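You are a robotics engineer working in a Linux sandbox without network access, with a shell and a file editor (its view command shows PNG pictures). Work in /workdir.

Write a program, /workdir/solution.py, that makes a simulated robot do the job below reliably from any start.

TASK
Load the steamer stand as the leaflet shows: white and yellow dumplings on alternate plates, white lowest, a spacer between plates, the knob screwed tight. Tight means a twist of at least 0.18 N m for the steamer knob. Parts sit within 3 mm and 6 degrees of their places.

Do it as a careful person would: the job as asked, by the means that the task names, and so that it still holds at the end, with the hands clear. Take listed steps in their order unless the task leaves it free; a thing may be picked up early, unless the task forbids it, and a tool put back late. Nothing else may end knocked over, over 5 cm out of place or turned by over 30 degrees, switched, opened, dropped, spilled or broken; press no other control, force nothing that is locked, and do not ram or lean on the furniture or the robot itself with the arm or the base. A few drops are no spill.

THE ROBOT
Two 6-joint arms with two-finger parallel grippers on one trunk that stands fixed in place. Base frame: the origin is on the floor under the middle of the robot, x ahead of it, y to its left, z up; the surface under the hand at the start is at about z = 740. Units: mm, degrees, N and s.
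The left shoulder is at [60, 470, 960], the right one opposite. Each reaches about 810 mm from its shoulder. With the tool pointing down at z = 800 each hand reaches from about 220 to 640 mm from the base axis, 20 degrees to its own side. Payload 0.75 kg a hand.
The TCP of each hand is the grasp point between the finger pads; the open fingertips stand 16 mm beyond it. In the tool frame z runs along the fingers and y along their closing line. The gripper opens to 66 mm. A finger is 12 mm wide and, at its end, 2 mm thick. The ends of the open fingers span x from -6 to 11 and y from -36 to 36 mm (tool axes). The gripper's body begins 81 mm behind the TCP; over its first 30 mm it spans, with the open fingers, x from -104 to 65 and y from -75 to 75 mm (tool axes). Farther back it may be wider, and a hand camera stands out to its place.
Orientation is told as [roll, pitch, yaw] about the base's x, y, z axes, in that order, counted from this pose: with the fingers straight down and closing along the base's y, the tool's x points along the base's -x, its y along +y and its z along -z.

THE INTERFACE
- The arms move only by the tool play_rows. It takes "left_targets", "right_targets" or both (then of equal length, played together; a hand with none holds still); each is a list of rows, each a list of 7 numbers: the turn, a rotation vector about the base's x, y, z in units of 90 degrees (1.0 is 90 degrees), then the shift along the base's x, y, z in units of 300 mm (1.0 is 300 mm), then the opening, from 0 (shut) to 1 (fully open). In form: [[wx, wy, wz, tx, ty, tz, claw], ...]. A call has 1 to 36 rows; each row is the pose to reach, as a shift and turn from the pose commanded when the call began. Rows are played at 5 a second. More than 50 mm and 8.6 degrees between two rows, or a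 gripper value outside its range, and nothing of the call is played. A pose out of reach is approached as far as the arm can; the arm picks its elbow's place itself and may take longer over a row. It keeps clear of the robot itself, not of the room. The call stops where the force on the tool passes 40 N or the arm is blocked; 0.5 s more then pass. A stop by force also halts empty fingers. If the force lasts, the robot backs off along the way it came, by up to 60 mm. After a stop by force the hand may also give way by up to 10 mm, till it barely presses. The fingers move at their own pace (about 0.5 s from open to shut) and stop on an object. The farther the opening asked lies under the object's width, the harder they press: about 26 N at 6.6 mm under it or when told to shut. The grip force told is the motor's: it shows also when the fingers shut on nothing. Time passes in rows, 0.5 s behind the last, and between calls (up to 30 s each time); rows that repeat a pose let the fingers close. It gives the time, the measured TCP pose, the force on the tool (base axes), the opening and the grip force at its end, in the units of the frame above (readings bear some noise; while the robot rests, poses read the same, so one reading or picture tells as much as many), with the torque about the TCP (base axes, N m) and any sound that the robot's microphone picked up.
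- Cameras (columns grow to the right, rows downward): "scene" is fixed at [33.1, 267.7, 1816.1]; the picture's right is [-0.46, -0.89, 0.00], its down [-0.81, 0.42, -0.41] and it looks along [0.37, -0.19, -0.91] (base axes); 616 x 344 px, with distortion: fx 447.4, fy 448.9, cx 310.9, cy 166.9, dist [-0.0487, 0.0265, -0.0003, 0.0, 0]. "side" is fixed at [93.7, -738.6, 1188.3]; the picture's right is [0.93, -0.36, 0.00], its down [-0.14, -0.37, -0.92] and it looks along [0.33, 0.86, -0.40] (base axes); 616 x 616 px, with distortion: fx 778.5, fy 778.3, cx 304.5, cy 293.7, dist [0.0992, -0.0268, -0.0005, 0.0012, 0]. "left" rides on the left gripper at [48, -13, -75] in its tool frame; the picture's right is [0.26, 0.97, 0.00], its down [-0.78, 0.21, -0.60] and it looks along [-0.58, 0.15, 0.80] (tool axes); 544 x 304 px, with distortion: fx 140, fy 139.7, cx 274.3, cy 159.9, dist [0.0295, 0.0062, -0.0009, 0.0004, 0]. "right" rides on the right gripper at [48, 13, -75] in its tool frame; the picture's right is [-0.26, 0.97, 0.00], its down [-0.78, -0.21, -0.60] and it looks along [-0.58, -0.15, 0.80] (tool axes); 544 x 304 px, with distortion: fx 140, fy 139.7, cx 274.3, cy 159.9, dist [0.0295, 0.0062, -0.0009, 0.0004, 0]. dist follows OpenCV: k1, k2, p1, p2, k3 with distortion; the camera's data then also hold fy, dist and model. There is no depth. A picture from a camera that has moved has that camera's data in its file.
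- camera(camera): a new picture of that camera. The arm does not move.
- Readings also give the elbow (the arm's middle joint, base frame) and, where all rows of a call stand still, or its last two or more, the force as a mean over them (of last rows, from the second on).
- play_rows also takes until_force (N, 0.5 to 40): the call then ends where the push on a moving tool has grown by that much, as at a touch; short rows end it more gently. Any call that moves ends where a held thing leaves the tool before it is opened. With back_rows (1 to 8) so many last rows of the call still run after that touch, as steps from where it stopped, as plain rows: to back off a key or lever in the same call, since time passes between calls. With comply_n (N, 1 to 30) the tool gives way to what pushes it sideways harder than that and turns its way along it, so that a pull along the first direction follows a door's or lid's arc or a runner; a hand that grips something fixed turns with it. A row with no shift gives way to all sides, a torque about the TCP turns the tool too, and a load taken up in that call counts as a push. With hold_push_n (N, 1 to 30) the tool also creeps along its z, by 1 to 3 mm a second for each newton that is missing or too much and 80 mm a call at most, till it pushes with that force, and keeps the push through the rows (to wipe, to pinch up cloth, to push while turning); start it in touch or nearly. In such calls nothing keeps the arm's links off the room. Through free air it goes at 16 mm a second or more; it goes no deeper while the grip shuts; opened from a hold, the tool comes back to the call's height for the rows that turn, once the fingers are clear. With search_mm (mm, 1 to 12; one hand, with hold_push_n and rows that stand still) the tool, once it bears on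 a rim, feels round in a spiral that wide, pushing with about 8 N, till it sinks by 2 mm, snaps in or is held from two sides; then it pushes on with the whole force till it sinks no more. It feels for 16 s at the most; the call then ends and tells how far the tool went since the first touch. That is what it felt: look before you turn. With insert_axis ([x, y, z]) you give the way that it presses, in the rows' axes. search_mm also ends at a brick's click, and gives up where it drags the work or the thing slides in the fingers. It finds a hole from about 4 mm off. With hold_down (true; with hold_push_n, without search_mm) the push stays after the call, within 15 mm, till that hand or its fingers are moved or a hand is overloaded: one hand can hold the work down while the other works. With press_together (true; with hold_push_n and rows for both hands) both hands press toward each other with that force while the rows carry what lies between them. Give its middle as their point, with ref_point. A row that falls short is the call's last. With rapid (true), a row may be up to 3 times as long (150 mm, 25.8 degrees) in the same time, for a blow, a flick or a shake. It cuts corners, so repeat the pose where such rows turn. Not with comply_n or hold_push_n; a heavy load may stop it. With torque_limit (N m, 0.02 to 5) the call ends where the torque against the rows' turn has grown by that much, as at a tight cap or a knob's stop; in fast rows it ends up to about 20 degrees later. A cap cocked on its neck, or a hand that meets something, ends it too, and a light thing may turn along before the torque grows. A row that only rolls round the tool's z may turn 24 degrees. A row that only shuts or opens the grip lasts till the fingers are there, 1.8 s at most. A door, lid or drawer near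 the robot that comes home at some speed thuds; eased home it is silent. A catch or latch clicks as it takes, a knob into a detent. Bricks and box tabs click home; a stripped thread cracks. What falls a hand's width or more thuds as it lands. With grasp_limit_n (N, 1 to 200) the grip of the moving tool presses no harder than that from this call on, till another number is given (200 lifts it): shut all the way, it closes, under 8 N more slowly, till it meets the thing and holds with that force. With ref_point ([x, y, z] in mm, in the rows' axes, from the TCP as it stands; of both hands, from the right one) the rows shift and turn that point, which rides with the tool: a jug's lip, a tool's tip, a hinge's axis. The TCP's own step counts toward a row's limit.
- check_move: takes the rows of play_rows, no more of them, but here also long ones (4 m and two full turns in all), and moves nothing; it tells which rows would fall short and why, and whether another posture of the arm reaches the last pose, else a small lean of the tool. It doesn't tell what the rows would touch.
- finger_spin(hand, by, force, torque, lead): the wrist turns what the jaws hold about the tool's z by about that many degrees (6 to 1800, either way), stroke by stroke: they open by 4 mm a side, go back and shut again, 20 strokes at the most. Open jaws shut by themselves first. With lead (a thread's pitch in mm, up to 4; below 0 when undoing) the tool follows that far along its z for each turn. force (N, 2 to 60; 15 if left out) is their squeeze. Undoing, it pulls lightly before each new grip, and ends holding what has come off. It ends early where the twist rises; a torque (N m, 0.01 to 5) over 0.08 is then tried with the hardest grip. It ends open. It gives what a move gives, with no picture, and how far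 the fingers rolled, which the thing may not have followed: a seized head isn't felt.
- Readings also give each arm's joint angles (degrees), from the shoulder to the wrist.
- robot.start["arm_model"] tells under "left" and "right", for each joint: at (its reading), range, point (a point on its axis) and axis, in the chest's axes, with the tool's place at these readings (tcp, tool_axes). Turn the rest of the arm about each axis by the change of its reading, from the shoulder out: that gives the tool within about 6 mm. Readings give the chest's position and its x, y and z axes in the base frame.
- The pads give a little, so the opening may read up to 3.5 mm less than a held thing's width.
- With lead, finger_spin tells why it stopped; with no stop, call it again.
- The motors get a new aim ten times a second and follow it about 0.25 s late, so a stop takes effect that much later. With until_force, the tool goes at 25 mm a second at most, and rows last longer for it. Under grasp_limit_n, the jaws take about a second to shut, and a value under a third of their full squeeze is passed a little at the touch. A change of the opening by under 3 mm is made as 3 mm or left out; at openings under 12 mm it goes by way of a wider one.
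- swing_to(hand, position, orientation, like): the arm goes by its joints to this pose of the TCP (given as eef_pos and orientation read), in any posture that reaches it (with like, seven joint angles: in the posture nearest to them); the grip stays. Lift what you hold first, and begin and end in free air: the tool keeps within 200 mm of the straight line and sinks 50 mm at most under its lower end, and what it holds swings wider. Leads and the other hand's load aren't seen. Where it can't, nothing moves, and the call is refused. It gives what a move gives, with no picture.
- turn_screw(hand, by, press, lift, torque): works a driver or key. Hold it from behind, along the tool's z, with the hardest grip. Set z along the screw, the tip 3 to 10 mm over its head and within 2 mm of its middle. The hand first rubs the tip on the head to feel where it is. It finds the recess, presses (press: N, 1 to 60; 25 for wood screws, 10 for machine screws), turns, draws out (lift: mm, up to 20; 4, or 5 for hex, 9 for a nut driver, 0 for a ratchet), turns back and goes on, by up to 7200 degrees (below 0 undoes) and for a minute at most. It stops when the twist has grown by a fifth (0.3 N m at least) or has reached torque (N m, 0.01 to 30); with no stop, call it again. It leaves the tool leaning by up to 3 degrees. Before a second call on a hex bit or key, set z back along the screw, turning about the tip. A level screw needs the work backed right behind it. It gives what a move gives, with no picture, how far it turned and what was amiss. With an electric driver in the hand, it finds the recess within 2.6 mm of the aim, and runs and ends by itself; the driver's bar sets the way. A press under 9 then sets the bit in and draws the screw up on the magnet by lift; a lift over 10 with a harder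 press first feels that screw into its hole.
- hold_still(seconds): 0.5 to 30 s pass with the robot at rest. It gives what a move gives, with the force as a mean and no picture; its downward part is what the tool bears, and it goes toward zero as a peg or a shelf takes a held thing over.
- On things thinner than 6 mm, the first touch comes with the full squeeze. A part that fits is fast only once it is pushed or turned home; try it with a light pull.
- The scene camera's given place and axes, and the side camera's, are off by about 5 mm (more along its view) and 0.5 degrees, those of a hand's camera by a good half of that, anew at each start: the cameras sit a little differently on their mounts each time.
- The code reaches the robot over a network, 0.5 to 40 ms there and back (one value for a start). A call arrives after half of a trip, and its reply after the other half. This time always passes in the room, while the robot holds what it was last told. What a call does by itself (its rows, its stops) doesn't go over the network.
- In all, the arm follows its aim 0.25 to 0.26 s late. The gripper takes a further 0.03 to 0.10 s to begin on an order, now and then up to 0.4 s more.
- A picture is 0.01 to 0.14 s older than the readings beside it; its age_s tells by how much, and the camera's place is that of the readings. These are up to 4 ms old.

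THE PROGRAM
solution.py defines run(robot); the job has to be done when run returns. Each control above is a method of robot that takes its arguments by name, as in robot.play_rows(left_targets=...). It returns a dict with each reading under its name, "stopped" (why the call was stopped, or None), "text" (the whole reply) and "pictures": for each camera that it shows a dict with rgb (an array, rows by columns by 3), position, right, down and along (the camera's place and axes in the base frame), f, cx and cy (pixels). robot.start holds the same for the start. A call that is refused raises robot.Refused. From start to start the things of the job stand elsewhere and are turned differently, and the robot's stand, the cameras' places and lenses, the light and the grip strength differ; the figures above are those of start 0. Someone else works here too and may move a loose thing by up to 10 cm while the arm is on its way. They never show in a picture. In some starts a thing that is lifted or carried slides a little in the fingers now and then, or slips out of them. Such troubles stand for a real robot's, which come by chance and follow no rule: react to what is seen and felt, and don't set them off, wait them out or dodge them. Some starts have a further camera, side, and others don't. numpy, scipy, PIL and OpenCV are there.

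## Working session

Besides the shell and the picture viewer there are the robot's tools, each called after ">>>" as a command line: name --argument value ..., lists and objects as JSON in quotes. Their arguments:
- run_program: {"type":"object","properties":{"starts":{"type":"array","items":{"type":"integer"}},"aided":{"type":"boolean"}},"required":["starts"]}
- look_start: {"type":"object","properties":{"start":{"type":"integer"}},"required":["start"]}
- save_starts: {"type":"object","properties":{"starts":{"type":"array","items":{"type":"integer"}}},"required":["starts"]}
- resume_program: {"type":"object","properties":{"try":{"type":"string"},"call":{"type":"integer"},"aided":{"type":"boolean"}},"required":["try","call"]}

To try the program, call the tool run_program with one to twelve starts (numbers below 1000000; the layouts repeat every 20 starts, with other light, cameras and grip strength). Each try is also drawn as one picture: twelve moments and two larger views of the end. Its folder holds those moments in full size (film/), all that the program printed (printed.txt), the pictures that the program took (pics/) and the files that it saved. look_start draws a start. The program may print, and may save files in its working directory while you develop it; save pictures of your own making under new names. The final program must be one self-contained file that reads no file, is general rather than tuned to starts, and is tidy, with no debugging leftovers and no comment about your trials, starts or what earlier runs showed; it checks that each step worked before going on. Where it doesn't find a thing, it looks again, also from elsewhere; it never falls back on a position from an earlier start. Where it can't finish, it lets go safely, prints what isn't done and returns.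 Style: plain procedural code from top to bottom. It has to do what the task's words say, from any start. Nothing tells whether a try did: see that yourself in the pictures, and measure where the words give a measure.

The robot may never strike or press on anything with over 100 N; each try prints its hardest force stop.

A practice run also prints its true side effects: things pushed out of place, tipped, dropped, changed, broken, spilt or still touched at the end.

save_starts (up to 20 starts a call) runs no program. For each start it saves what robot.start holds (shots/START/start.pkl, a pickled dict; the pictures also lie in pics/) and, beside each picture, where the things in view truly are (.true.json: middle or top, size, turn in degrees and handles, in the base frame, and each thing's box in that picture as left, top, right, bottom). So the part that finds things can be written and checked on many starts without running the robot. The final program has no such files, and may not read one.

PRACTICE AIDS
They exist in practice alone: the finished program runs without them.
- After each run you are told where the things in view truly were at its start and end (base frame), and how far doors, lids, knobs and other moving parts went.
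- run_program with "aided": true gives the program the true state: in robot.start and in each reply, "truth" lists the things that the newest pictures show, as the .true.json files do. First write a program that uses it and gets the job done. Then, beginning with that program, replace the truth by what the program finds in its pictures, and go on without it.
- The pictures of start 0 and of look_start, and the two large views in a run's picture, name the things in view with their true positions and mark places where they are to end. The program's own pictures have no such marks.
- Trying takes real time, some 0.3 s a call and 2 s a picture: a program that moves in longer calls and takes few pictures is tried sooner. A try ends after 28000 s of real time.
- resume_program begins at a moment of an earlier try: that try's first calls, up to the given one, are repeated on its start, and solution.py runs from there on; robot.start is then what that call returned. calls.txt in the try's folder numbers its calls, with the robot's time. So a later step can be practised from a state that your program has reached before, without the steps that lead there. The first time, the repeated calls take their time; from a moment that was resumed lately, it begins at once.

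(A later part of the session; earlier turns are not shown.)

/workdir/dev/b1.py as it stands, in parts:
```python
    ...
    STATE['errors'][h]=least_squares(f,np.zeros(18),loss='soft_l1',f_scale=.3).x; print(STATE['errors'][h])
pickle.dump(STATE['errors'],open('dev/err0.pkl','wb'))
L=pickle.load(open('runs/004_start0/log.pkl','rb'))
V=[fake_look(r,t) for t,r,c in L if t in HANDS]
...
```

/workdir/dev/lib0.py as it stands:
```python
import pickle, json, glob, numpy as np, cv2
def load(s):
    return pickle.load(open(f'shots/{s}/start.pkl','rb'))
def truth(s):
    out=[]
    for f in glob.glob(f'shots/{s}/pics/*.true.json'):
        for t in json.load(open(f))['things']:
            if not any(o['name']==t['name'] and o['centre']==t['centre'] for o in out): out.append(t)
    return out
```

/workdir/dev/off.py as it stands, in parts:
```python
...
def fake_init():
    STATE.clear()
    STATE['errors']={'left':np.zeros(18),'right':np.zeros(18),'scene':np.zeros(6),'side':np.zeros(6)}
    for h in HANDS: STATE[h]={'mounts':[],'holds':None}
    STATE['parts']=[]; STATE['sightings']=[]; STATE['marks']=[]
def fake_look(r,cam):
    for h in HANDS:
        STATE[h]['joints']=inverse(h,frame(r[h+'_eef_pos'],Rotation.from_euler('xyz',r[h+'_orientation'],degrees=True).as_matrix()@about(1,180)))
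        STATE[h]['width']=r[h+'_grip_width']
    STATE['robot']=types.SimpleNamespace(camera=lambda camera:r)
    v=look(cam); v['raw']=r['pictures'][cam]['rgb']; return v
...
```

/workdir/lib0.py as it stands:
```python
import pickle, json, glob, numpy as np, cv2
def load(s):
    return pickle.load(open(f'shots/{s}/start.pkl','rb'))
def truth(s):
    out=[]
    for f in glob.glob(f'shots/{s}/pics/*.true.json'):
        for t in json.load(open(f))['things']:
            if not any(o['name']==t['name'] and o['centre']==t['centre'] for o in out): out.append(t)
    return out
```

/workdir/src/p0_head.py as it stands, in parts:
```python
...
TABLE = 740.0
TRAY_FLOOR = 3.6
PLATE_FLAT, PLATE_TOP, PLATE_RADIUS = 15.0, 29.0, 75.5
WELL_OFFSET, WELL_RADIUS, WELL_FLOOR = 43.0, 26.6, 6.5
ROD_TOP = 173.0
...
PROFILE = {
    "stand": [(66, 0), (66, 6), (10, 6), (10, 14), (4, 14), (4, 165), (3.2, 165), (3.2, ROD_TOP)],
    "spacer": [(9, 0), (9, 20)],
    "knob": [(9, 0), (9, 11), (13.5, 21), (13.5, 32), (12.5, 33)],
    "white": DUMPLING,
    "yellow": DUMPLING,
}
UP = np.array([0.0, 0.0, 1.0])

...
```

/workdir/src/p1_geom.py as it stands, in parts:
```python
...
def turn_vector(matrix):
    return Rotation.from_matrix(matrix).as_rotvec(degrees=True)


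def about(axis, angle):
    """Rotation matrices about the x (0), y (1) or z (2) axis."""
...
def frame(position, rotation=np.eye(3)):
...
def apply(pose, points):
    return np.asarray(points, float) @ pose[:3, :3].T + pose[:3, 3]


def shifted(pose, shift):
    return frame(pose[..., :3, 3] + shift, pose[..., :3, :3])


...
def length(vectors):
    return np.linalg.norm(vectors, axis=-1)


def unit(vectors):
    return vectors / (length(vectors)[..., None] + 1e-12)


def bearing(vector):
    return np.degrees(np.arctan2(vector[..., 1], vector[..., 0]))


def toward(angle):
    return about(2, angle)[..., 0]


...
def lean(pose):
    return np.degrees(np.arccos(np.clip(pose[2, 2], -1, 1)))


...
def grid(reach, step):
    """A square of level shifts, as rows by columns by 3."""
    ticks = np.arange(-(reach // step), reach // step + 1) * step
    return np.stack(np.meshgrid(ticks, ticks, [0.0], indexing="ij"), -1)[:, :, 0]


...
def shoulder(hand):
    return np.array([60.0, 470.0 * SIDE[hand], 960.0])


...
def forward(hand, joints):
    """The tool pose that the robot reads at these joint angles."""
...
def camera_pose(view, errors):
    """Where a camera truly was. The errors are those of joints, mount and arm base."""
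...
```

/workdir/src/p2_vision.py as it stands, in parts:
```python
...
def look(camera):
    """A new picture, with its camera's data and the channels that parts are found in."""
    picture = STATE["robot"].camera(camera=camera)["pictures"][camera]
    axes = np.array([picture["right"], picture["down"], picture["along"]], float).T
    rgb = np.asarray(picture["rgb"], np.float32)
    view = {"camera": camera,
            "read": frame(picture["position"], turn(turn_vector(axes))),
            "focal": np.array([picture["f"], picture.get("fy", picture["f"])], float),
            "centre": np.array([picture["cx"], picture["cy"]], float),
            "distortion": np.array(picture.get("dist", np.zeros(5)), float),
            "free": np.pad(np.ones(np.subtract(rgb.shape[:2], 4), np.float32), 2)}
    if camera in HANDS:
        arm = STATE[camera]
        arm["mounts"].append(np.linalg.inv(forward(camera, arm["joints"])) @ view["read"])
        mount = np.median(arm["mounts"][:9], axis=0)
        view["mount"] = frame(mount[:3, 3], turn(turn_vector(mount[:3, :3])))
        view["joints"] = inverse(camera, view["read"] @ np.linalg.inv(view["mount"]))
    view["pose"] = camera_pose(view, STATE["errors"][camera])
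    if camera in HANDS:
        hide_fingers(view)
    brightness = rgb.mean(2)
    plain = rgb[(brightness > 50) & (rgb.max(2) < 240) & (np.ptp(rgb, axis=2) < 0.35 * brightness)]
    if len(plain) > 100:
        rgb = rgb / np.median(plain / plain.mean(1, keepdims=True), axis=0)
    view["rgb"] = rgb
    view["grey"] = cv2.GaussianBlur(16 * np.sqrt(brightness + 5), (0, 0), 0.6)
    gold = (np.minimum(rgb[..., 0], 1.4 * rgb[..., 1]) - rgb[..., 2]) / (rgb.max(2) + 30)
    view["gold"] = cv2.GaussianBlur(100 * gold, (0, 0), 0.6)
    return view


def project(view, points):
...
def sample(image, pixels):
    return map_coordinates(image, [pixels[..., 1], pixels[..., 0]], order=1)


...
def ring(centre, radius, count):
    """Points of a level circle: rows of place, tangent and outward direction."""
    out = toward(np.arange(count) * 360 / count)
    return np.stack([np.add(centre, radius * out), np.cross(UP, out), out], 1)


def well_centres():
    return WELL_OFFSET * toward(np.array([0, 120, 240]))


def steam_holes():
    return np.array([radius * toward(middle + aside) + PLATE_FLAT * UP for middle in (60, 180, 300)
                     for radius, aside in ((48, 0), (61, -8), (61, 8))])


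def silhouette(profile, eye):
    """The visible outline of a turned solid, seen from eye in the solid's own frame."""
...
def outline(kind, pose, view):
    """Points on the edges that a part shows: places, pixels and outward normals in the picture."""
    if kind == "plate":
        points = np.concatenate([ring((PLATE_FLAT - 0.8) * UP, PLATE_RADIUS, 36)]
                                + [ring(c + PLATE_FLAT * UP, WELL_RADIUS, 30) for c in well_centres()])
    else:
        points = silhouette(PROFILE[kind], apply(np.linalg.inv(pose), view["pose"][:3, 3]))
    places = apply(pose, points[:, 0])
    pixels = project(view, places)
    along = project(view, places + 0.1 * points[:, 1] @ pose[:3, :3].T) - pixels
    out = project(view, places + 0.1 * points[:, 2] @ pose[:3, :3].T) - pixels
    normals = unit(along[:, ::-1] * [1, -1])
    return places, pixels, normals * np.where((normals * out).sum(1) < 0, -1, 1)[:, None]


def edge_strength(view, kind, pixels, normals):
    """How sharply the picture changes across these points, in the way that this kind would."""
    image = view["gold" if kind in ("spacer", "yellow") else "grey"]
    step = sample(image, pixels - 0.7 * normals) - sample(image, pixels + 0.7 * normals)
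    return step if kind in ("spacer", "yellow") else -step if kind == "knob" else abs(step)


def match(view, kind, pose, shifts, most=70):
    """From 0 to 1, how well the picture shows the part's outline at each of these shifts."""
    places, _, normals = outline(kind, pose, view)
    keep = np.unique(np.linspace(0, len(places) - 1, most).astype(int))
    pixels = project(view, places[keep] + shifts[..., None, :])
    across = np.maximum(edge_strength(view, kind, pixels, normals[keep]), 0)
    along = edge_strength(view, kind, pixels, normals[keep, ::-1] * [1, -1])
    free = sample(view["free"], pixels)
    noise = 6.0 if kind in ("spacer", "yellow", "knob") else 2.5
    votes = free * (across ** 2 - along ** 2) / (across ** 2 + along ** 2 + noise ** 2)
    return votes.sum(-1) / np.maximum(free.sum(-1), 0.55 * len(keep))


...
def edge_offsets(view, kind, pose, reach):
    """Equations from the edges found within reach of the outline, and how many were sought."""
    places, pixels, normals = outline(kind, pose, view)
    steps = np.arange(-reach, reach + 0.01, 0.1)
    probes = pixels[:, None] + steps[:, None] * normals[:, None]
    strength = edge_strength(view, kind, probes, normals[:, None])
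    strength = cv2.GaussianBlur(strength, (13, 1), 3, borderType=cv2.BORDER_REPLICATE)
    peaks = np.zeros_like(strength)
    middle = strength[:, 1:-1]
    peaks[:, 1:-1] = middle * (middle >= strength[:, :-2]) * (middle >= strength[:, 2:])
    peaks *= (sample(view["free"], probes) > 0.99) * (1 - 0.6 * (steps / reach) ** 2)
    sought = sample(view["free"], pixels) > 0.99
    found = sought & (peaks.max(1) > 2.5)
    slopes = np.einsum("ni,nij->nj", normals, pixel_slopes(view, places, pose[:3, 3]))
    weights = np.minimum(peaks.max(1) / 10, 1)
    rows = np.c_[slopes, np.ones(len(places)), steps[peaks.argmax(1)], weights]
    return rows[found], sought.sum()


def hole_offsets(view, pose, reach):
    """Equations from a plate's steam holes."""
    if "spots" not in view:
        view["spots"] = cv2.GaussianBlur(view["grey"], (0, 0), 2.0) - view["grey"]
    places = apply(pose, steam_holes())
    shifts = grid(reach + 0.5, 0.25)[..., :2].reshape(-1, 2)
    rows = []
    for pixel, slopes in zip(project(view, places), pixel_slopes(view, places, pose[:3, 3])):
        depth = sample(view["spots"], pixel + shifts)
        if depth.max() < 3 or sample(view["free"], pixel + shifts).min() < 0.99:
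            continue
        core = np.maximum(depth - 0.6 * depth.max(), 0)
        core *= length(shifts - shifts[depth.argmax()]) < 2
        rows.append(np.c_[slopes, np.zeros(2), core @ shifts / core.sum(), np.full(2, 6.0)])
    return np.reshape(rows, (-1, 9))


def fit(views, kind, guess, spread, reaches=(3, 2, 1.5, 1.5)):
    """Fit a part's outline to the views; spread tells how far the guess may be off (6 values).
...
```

View /workdir/v/a.png

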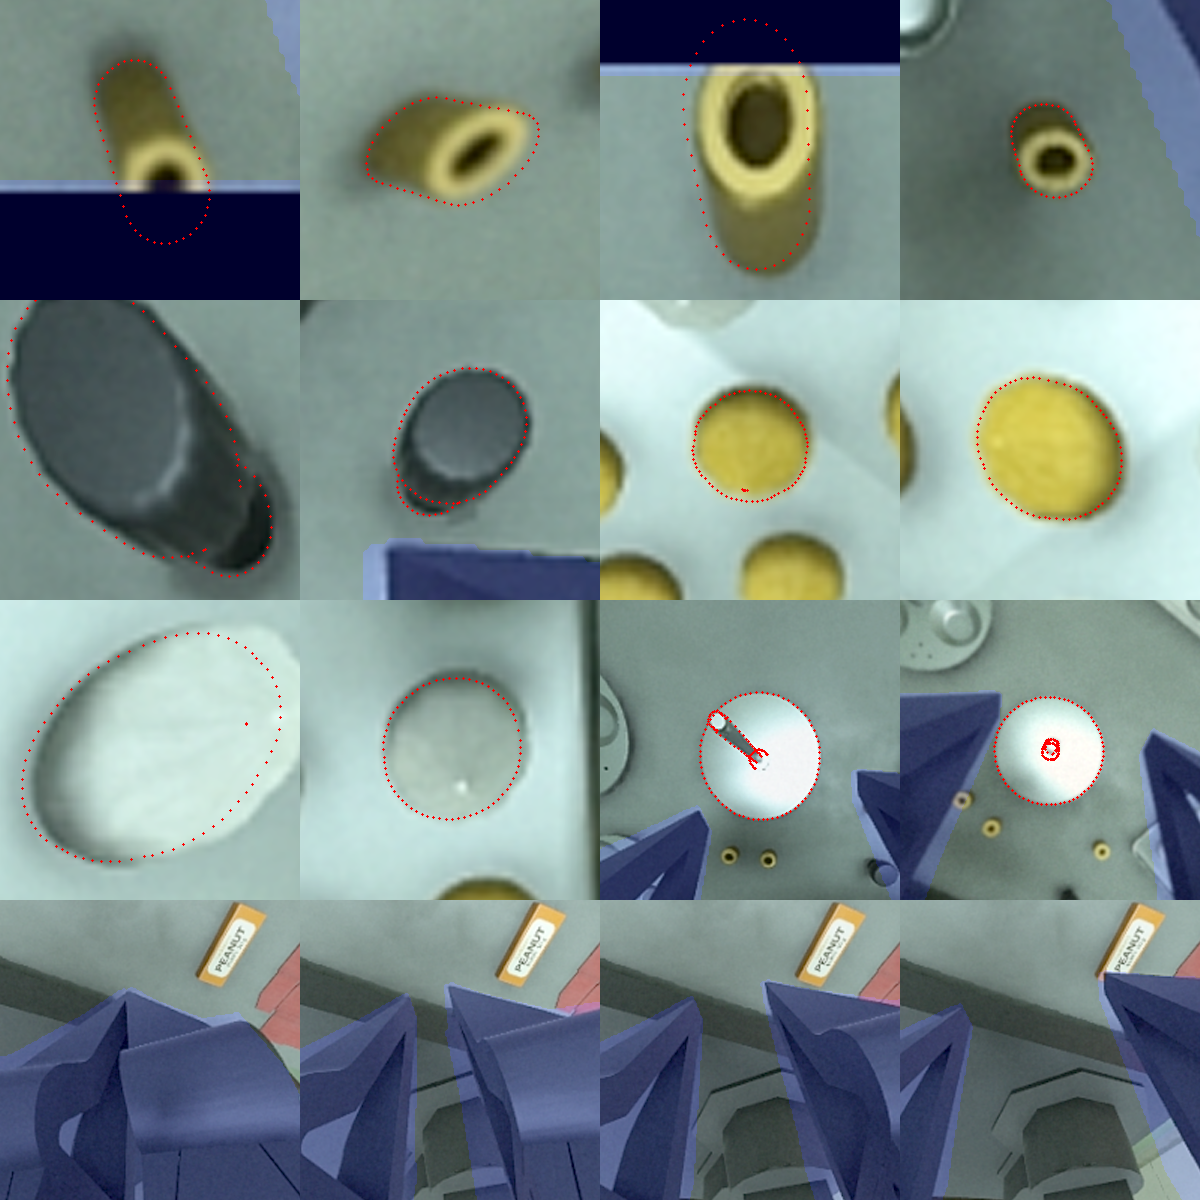

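```bash
cd /workdir; cat > dev/b2.py <<'E'
from off import *
import sys
fake_init(); STATE['errors']=pickle.load(open('dev/err0.pkl','rb'))
L=pickle.load(open('runs/004_start0/log.pkl','rb'))
V=[fake_look(r,t) for t,r,c in L if t in HANDS]
for h in HANDS:
    M=np.array(STATE[h]['mounts']); print(h,M[:,:3,3].mean(0),M[:,:3,3].std(0),turn_vector(M[:,:3,:3]@M[0,:3,:3].T).std(0))
V=[fake_look(r,t) for t,r,c in L if t in HANDS]
pl=np.array([(266,275,0),(457,266,30),(258,474,49.85),(481.75,483,90.65)],float)
for v in V: v['f0']=v['focal'].copy(); v['c0']=v['centre'].copy(); v['d0']=v['distortion'].copy()
z=np.r_[STATE['errors']['left'],STATE['errors']['right'],pl.ravel(),np.zeros(4),np.zeros(12),0]; z0=z.copy()
def setv(z):
    for v in V:
        i=HANDS.index(v['camera']); e=z[18*i:18*i+18].copy(); q=v['joints']; T=forward(v['camera'],q)
        e[1]+=z[52+6*i]*(length((T[:3,3]-100*T[:3,2]-shoulder(v['camera']))[:2])-400)/200
        v['pose']=camera_pose(v,e); v['focal']=v['f0']*(1+z[48]/100); v['centre']=v['c0']+z[49:51]; v['distortion']=v['d0']+[z[51]/100,0,0,0,0]
    return [frame([x,y,TABLE],about(2,a)) for x,y,a in z[36:48].reshape(4,3)]
for intr in (0,1):
  for it in range(3):
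    P=setv(z); obs=[]
    for v in V:
        for k,T in enumerate(P):
            places,px,n=outline('plate',T,v)
            if unit(v['pose'][:3,3]-T[:3,3])[2]<.5 or sample(v['free'],px).mean()<.3: continue
            steps=np.arange(-1.5,1.51,.05); st=edge_strength(v,'plate',px[:,None]+steps[:,None]*n[:,None],n[:,None]); st=cv2.GaussianBlur(st,(25,1),6)
            a=st.argmax(1); g=(a>0)&(a<len(steps)-1)&(st.max(1)>4)&(sample(v['free'],px)>.99); g[:36]=False
            H=apply(T,steam_holes()); loc=[apply(np.linalg.inv(T),places[g])]; tg=[px[g]+steps[a[g],None]*n[g]]; nn=[n[g]]; sw=[np.ones(g.sum())]
            if 'spots' not in v: hole_offsets(v,T,1.5)
            sh=grid(2,.25)[...,:2].reshape(-1,2)
            for hl,u in zip(steam_holes(),project(v,H)):
                d=sample(v['spots'],u+sh)
                if d.max()<4 or sample(v['free'],u+sh).min()<.99: continue
                c=np.maximum(d-.6*d.max(),0); loc.append([hl,hl]); tg.append([u+c@sh/c.sum()]*2); nn.append(np.eye(2)*2.5); sw.append([0,0])
            obs.append((v,k,*map(np.concatenate,(loc,tg,nn,sw))))
    pr=1/np.r_[np.tile([1,1,1,4,2,2,3,3,3,.5,.5,.5,3,3,3,.6,.6,.6],2),np.tile([.3,.3,1],4),np.full(4,1 if intr else 1e-4),np.full(12,1 if intr else 1e-4),1]*.3
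    def f(z):
        P=setv(z); return np.concatenate([((project(v,apply(P[k],loc))-tg)*nn).sum(1)+sw*z[-1] for v,k,loc,tg,nn,sw in obs]+[pr*(z-np.r_[np.zeros(36),z0[36:]])])
    r=f(z); J=np.stack([(f(z+1e-3*e)-r)/1e-3 for e in np.eye(len(z))],1); dz=0*z
    for k in range(6):
        w=1/(1+((r+J@dz)/.4)**2); w[-len(z):]=1; dz=-np.linalg.solve(J.T@(J*w[:,None]),J.T@(w*r))
    z=z+dz; r=f(z)[:-len(z)]; sw=np.concatenate([o[5] for o in obs])
  print('edge',1.5*np.median(abs(r[sw>0])),'dot',1.5*np.median(abs(r[sw==0]))/2.5,len(obs)); print(z[:18]); print(z[18:36]); print(z[36:48],z[48:52],z[[52,58,-1]])
  setv(z)
  def near(P,n):
    return [v for v in sorted(V,key=lambda v:length(v['pose'][:3,3]-P)) if 30<project(v,P)[0]<514 and 20<project(v,P)[1] and sample(v['free'],project(v,P)[None])[0]>.5][:n]
  PROFILE['hub']=[(9,28.9),(9,29)]; PROFILE['wb']=[(16,0),(16,.01)]; PROFILE['tip']=[(3.2,0),(3.2,.01)]; PROFILE['base']=[(66,0),(66,.01)]; PROFILE['bore']=[(4.8,0),(4.8,.01)]
  for kind,P in [('spacer',(286,122,740)),('spacer',(308,-52,740)),('bore',(286,122,760)),('bore',(457,266,769)),('knob',(233,-46,740)),('yellow',(437,-223,744)),('white',(404,-151,744)),('stand',(384,64,740)),('hub',(457,266,740)),('wb',(309,275,746.5)),('tip',(384,64,913)),('base',(384,64,746))]:
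    vs=near(np.array(P,float),14)
    f=fit(vs,kind,frame(P),[5,5,5,0,0,0],(2,1.5,1.5,1.5)); print(kind,f['pose'][:3,3],round(f['share'],2),'single',np.std([fit([v],kind,f['pose'],[5,5,0,0,0,0],(1.5,1.5))['pose'][:2,3] for v in vs],0))
E
time python3 dev/b2.py
```

```text
left [ 48.18 -13.39 -75.52] [0.11 0.19 0.13] [0.07 0.06 0.03]
right [ 46.9   12.42 -75.95] [0.19 0.14 0.16] [0.05 0.07 0.03]
edge 0.32975157756542894 dot 0.18578796320085544 123
[-0.94 -0.14 -0.07  4.28  0.15 -2.5   0.69  1.58 -0.61  0.28 -0.03  0.16  0.6   4.14  1.13 -0.42  0.28  0.32]
[ 0.46  0.42 -0.   -2.15 -0.68 -1.47  1.73 -2.14  3.38  0.06 -0.25 -0.36 -3.    1.83  2.88 -0.41 -0.49  0.17]
[266.01 274.9   -0.04 456.97 266.06  30.01 258.05 473.87  49.86 481.74 483.12  90.67] [ 0. -0. -0.  0.] [-0.   -0.    0.02]
spacer [285.68 121.84 744.03] 0.81 single [0.7  0.38]
spacer [308.48 -52.16 745.41] 0.89 single [0.26 0.59]
bore [285.77 121.78 761.27] 0.96 single [0.29 0.41]
bore [456.83 265.75 769.39] 0.68 single [0.82 0.92]
knob [234.15 -48.35 741.84] 0.93 single [0.25 0.26]
yellow [ 436.65 -223.61  745.33] 0.92 single [0.3  0.28]
white [ 403.34 -151.42  743.56] 0.88 single [0.33 0.24]
stand [384.63  63.24 742.37] 0.7 single [0.75 0.72]
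hub [457.55 265.27 739.53] 0.61 single [0.77 1.  ]
wb [309.18 275.59 747.97] 0.94 single [0.18 0.3 ]
tip [384.4   63.   914.24] 0.72 single [0.46 0.43]
base [384.31  63.09 748.42] 0.9 single [0.28 0.39]
edge 0.33022214916963255 dot 0.16673382169025075 123
[-0.93 -0.31 -0.05  4.27  0.16 -2.49  0.07  0.85 -0.18  0.37 -0.03  0.17  0.62  4.01  1.15 -0.37  0.36  0.32]
[ 0.49  0.47 -0.02 -2.16 -0.67 -1.46  0.83 -3.14  3.54  0.09 -0.23 -0.31 -2.64  1.49  2.75 -0.35 -0.48  0.18]
[265.97 274.85  -0.04 457.02 265.97  30.02 257.96 473.95  49.87 481.82 483.17  90.61] [-0.07 -0.39 -0.62  0.04] [ 0.02 -0.    0.02]
spacer [285.54 121.7  744.15] 0.8 single [0.7  0.46]
spacer [308.41 -52.16 745.26] 0.89 single [0.26 0.47]
bore [285.64 121.68 761.23] 0.98 single [0.26 0.33]
bore [457.1  265.81 769.29] 0.69 single [0.79 0.82]
knob [234.16 -48.37 741.96] 0.94 single [0.22 0.18]
yellow [ 436.75 -223.65  745.08] 0.93 single [0.16 0.36]
white [ 403.45 -151.5   743.06] 0.88 single [0.36 0.22]
stand [384.43  63.15 742.29] 0.71 single [0.73 0.81]
hub [457.75 265.18 739.57] 0.6 single [0.69 0.96]
wb [309.2  275.43 747.73] 0.95 single [0.18 0.28]
tip [384.7   63.16 914.3 ] 0.8 single [0.39 0.2 ]
base [384.23  62.91 748.65] 0.91 single [0.23 0.35]
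real	0m27.141s
user	0m27.117s
sys	0m0.916s
```

```bash
cd /workdir; python3 - <<'E'
import re
p='src/p0_head.py'; s=open(p).read()
s=s.replace("15.0, 29.0, 75.5","14.0, 29.0, 75.5").replace("43.0, 26.6, 6.5","43.0, 26.6, 6.7")
s=s.replace("(66, 6), (10, 6), (10, 14), (4, 14)","(66, 7.3), (10, 7.3), (10, 15), (4, 15)").replace("(13.5, 32), (12.5, 33)","(13.5, 32.5), (12.5, 34)")
s=s.replace('UP = np.array','''BORES = {"spacer": [(4.8, 20, 1), (4.8, 0, -1)]}
COUNT = {"plate": 4, "stand": 1, "yellow": 6, "white": 6, "spacer": 3, "knob": 1}
MIDDLE = {"plate": PLATE_FLAT, "stand": 6, "yellow": 13, "white": 13, "spacer": 10, "knob": 26}
RADIUS = {"plate": PLATE_RADIUS, "stand": 66, "yellow": 17, "white": 17, "spacer": 9, "knob": 13.5}
GOLDEN = ("spacer", "yellow")
UP = np.array''')
open(p,'w').write(s)
p='src/p2_vision.py'; s=open(p).read()
s=s.replace('''picture["cy"]], float),''','''picture["cy"]], float) - 0.5,''')
a=s.index('    view["rgb"] = rgb'); b=s.index('    return view')
s=s[:a]+'''    view["grey"] = cv2.GaussianBlur(brightness, (0, 0), 0.6)
    gold = np.minimum(rgb[..., 0], 2.5 * rgb[..., 1] - rgb[..., 0]) - rgb[..., 2]
    view["gold"] = cv2.GaussianBlur(gold, (0, 0), 0.6)
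    view["gain"] = 8 / np.sqrt(cv2.GaussianBlur(brightness, (0, 0), 2.0) + 5)
'''+s[b:]
s=s.replace('''        points = silhouette(PROFILE[kind], apply(np.linalg.inv(pose), view["pose"][:3, 3]))
''','''        eye = apply(np.linalg.inv(pose), view["pose"][:3, 3])
        bores = [ring(height * UP, -radius, 36) for radius, height, facing in BORES.get(kind, [])
                 if facing * unit(eye - height * UP)[2] > 0.4]
        points = np.concatenate([silhouette(PROFILE[kind], eye)] + bores)
''')
s=s.replace('kind in ("spacer", "yellow") else','kind in GOLDEN else')
s=s.replace('''    noise = 6.0 if kind in ("spacer", "yellow", "knob") else 2.5
''','''    noise = (5.0 if kind in (*GOLDEN, "knob") else 2.5) / (sample(view["gain"], pixels) + 0.01)
''')
s=s.replace('''    strength = cv2.GaussianBlur(strength, (13''','''    strength *= sample(view["gain"], pixels)[:, None]
    strength = cv2.GaussianBlur(strength, (13''')
s=s.replace('''view["spots"] = cv2.GaussianBlur(view["grey"], (0, 0), 2.0) - view["grey"]''','''view["spots"] = (cv2.GaussianBlur(view["grey"], (0, 0), 2.0) - view["grey"]) * view["gain"]''')
open(p,'w').write(s)
E
cat > src/p3_find.py <<'E'
# ----------------------------------------------------------- finding parts

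def middle(part):
    return apply(part["pose"], MIDDLE[part["kind"]] * UP)


def round_filter(image, step, inner, outer, turns=0):
    """The mean of a top view over a ring; with turns, weighted by the direction round it."""
    shifts = grid(outer + step, step)
    kernel = np.clip(np.minimum(length(shifts) - inner, outer - length(shifts)) / step + 0.5, 0, 1)
    kernel = kernel / kernel.sum() * np.exp(1j * turns * np.radians(bearing(shifts)))
    return sum(cv2.filter2D(half(image).astype(np.float32), -1, half(kernel).astype(np.float32))
               for half in ((np.real, np.imag) if turns else (np.real,)))


def likely_spots(view, kind, centre, reach, count):
    """The places round centre, at its height, that look most like this kind from above."""
    step = 2.0
    places = centre + grid(reach + RADIUS[kind] + 20, step)
    pixels = project(view, places)
    free = sample(view["free"], pixels) * (unit(view["pose"][:3, 3] - places)[..., 2] > 0.5)
    top = sample(view["gold" if kind in GOLDEN else "grey"], pixels)
    yaws = np.zeros(top.shape)
    if kind in GOLDEN or kind == "knob":
        top = -np.log(top + 10) if kind == "knob" else top / (sample(view["grey"], pixels) + 40)
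        inner, outer = [round_filter(top * free, step, *band) / (round_filter(free, step, *band) + 1e-3)
                        for band in ((-2, 0.85 * RADIUS[kind]), (RADIUS[kind] + 7, RADIUS[kind] + 15))]
        score = (inner - outer) * (round_filter(free, step, -2, RADIUS[kind] + 10) > 0.6)
    else:
        along_x, along_y = np.gradient(cv2.GaussianBlur(top, (0, 0), 0.6))
        slope = (along_x + 1j * along_y) * sample(view["gain"], pixels)
        edges = cv2.erode(free, np.ones((3, 3))) * slope ** 2 / (abs(slope) ** 2 + 2)
        score = round_filter(edges, step, RADIUS[kind] - 2, RADIUS[kind] + 3, 2)
    if kind == "plate":
        wells = round_filter(edges, step, WELL_RADIUS - 2, WELL_RADIUS + 2, 2)
        turned = [sum(np.roll(wells, tuple(-np.round(c[:2] / step).astype(int)), (0, 1))
                      for c in well_centres() @ about(2, yaw).T) for yaw in range(0, 120, 4)]
        score, yaws = (score + np.max(turned, 0)) / 4, 4.0 * np.argmax(turned, 0)
    peaks = (score == maximum_filter(score, int(RADIUS[kind]) | 1)) & (score > 0.13)
    peaks &= abs(places - centre).max(-1) <= reach
    order = np.argsort(-score[peaks])[:count]
    return list(zip(places[peaks][order], yaws[peaks][order], score[peaks][order]))


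def resting_poses(kind, place, yaw):
    """The ways in which a part whose middle would stand at this place may rest."""
    poses = [frame(place - MIDDLE[kind] * UP, about(2, yaw))]
    if kind in ("knob", "spacer"):
        place = place + (RADIUS[kind] - MIDDLE[kind]) * UP
        for heading in range(0, 360 if kind == "knob" else 180, 20):
            foot = place - 0.55 * PROFILE[kind][-1][1] * toward(heading)
            poses.append(frame(foot, about(2, heading) @ about(1, 90)))
    return poses


def best_fit(views, kind, poses, reach, height_spread=0.3):
    """Search round each of these poses and fit the best ones; gives a fit with its score."""
    pixel = length(views[0]["pose"][:3, 3] - poses[0][:3, 3]) / views[0]["focal"][0]
    shifts = grid(reach, np.clip(pixel, 1.0, 1.5)).reshape(-1, 3)
    scores = np.array([sum(match(view, kind, pose, shifts) for view in views) for pose in poses])
    fits = []
    for k in {0, *np.argsort(-scores.max(1))[:3]}:
        yaw_spread = 8 if kind == "plate" or lean(poses[k]) > 45 else 0
        found = fit(views, kind, shifted(poses[k], shifts[scores[k].argmax()]),
                    [4, 4, height_spread, 0, 0, yaw_spread], (2, 1.5, 1.5))
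        found["score"] = np.mean([match(view, kind, found["pose"], np.zeros(3), 200) for view in views])
        fits.append(found)
    return max(fits, key=lambda found: found["score"] + 0.3 * found["share"])


def detect(view, kind, centre, reach, count, floor=None):
    """Parts of one kind that rest within reach of centre, the most convincing first."""
    if floor is None:
        floor = TABLE + (TRAY_FLOOR if kind in ("white", "yellow") else 0)
    centre = np.array([centre[0], centre[1], floor + MIDDLE[kind]])
    parts = []
    for place, yaw, likeness in likely_spots(view, kind, centre, reach, count):
        found = best_fit([view], kind, resting_poses(kind, place, yaw), 9 if kind == "knob" else 6)
        patch = project(view, middle(found) + grid(6, 3))
        gold = sample(view["gold"], patch).mean() / (sample(view["grey"], patch).mean() + 40)
        if found["score"] > 0.3 and (gold > 0.17) == (kind in GOLDEN):
            parts.append(dict(found, likeness=likeness))
    return sorted(parts, key=lambda part: -part["score"] - part["likeness"])


E
cat > dev/b3.py <<'E'
from off import *
from lib0 import *
import time
ims=[]
for s in range(20):
    fake_init(); d=load(s); T=truth(s); v=fake_look(d,'scene'); t=time.time(); print('==',s)
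    for kind in COUNT:
        D=detect(v,kind,(450,0),650,COUNT[kind]+(24 if kind in('white','spacer') else 8))
        tr=np.array([t['centre'][:2] for t in T if kind in t['name']]).reshape(-1,2)
        o=[]
        for p in D[:COUNT[kind]+3]:
            m=middle(p); hit=len(tr) and length(tr-m[:2]).min()<25
            o.append(f"{'*' if hit else '(%d,%d)'%tuple(m[:2])}{p['score']:.2f}/{p['likeness']:.2f}{'L' if lean(p['pose'])>45 else ''}".replace('0.','.'))
        if s%3==1: print(' ',kind,' '.join(o))
print(time.time()-t)
E
time python3 dev/b3.py | grep -v '^== [0-9]*$x'
```

```text
== 0
== 1
  plate *.93/.88 (540,397).76/.67 *.48/.43 (463,-212).31/.36 (734,-77).31/.29
  stand *.63/.48
  yellow *.98/.72 *.97/.70 *.97/.69 (485,-185).96/.68 (497,-300).97/.67 (490,-243).97/.67 (259,19).44/.24 (261,62).35/.25 (310,-1).33/.21
  white *.91/.81 (336,212).86/.74 (276,170).90/.71 (270,243).82/.68 (317,357).76/.69 (785,-164).67/.68 (854,189).70/.65 *.71/.63 (280,-70).57/.67
  spacer (489,-186).73/.59L (430,-194).67/.62L (444,-308).67/.62L (500,-301).70/.58L (436,-250).66/.61L (494,-245).68/.58L
  knob (390,56).63/.99L (623,-336).36/1.06L (361,256).43/.94L (587,-331).51/.83L
== 2
== 3
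== 4
  plate *.87/.81 (487,377).76/.67 *.49/.43 (477,-297).32/.36 *.31/.32 (352,-307).31/.28
  stand *.66/.69
  yellow *.96/.66 (510,-389).96/.65 *.96/.64 (506,-333).96/.64 (503,-273).96/.63 *.96/.62 (240,-16).41/.27 (220,-55).40/.24 (249,48).37/.25
  white (295,-178).93/.86 *.86/.80 (283,121).89/.76 (319,297).85/.80 (283,195).85/.71 (262,344).75/.74 (347,159).80/.64 *.73/.64 (883,-133).68/.62
  spacer (446,-279).69/.59L (509,-334).68/.57L (506,-274).66/.56L (451,-335).64/.56L (513,-393).64/.56L (453,-398).63/.52L
  knob (320,-522).48/1.04L (347,-630).47/1.00L (408,-5).58/.88 (548,-368).41/1.01
== 5
== 6
== 7
  plate *.94/.89 *.92/.86 (631,440).72/.65 *.52/.51 (492,-184).35/.40 (507,31).33/.32
  stand *.68/.60 (558,225).39/.54
  yellow *.96/.61 (515,-161).94/.56 *.93/.56 (522,-220).92/.51 (530,-276).86/.55 *.50/.50 (314,92).70/.28 (861,285).35/.17
  white *.95/.94 (419,233).96/.84 (554,191).93/.82 (347,-57).91/.80 (390,409).90/.78 (523,258).91/.77 (333,457).89/.77 (597,252).84/.70 (403,482).81/.68
  spacer (458,-171).68/.57L (533,-279).72/.50L (467,-228).69/.52L (517,-164).68/.53L (475,-283).66/.52L (525,-222).67/.48L
  knob (481,-303).50/1.10 (358,101).60/.98 (307,69).63/.82 (428,-491).38/1.05L
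== 8
== 9
== 10
  plate *.95/.92 *.82/.80 *.82/.75 (580,482).74/.68
  stand *.69/.97
  yellow (642,-264).95/.58 *.94/.55 *.94/.55 (663,-149).93/.54 *.93/.52 (652,-207).93/.51 (431,128).35/.23 (455,-449).34/.23
  white (447,275).96/.86 *.91/.89 (589,200).95/.84 *.91/.86 (383,311).93/.80 *.87/.84 (559,267).91/.78 (633,260).88/.76 (417,435).81/.67
  spacer (644,-267).67/.50L (606,-141).65/.50L (596,-198).69/.47L (654,-209).70/.46L (586,-258).66/.49L (665,-151).67/.47L
  knob (328,-290).70/.94 (464,-379).38/1.10L (372,-227).58/.86 (271,-502).40/.98L
== 11
== 12
== 13
  plate *.99/.98 *.99/.97 *.97/.94 (606,386).93/.87 (828,0).36/.36 (832,209).34/.35 (960,-104).34/.34
  stand *.64/.98 (405,155).41/.60 (409,362).41/.56 (614,393).36/.54
  yellow *.96/.58 (608,-272).95/.56 *.94/.54 *.94/.53 (596,-330).93/.52 (585,-386).93/.51 (434,-535).47/.19 (376,565).51/.15 (412,-10).38/.19
  white *.95/.95 (394,124).98/.91 (453,168).98/.89 (385,197).98/.89 (589,183).97/.87 (622,116).98/.86 (664,177).97/.86 (423,312).97/.84 (365,359).95/.84
  spacer (551,-263).66/.57L (540,-318).69/.53L (610,-274).66/.54L (528,-377).67/.52L (598,-331).65/.51L (585,-388).66/.49L
  knob (415,-494).74/.93 (371,-549).33/.79L
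== 14
== 15
== 16
  plate *.94/.87 *.75/.71 (494,439).45/.40 *.39/.40 (463,-146).32/.37 (772,251).30/.28
  stand *.74/.82 (277,390).37/.58
  yellow *.96/.65 *.89/.61 *.87/.62 (472,-185).54/.45 (488,-129).44/.43 (472,-240).55/.27 (317,61).40/.28 (267,64).40/.27 (225,-6).37/.27
  white (249,182).95/.83 (250,256).92/.79 (231,-87).91/.76 (286,357).85/.72 (229,405).81/.76 *.81/.76 (313,219).86/.69 (448,177).77/.62 (425,247).73/.62
  spacer (425,-246).77/.54L (430,-130).71/.57L (428,-186).71/.54L (480,-189).66/.55L *.77/.39 *.73/.41L
  knob (467,-340).55/1.08L (463,-150).41/1.13L (459,97).49/.96L (434,-202).38/1.01
== 17
== 18
== 19
  plate (569,477).79/.70 *.68/.63 *.55/.56 (506,-208).35/.43 *.40/.37 (586,-471).33/.29
  stand (805,-568).33/.42
  yellow *.96/.67 *.96/.67 *.95/.65 (517,-250).95/.63 (538,-195).95/.63 (385,61).46/.28 (391,-31).34/.31 (383,100).36/.29 (820,312).36/.21
  white (337,220).96/.81 *.90/.87 (291,-19).83/.72 (512,287).81/.71 (861,-36).68/.71 (332,290).67/.71 (909,298).64/.64 (906,318).63/.64 (585,275).67/.57
  spacer (520,-253).69/.54L (444,-290).65/.56L (483,-179).63/.58L (544,-196).66/.53L *.70/.48 (465,-232).62/.56L
  knob (304,559).37/1.06L (627,141).59/.81L (513,-294).44/.91L (687,-392).47/.81L
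7.688831090927124
real	2m10.499s
user	2m4.247s
sys	0m5.951s
```

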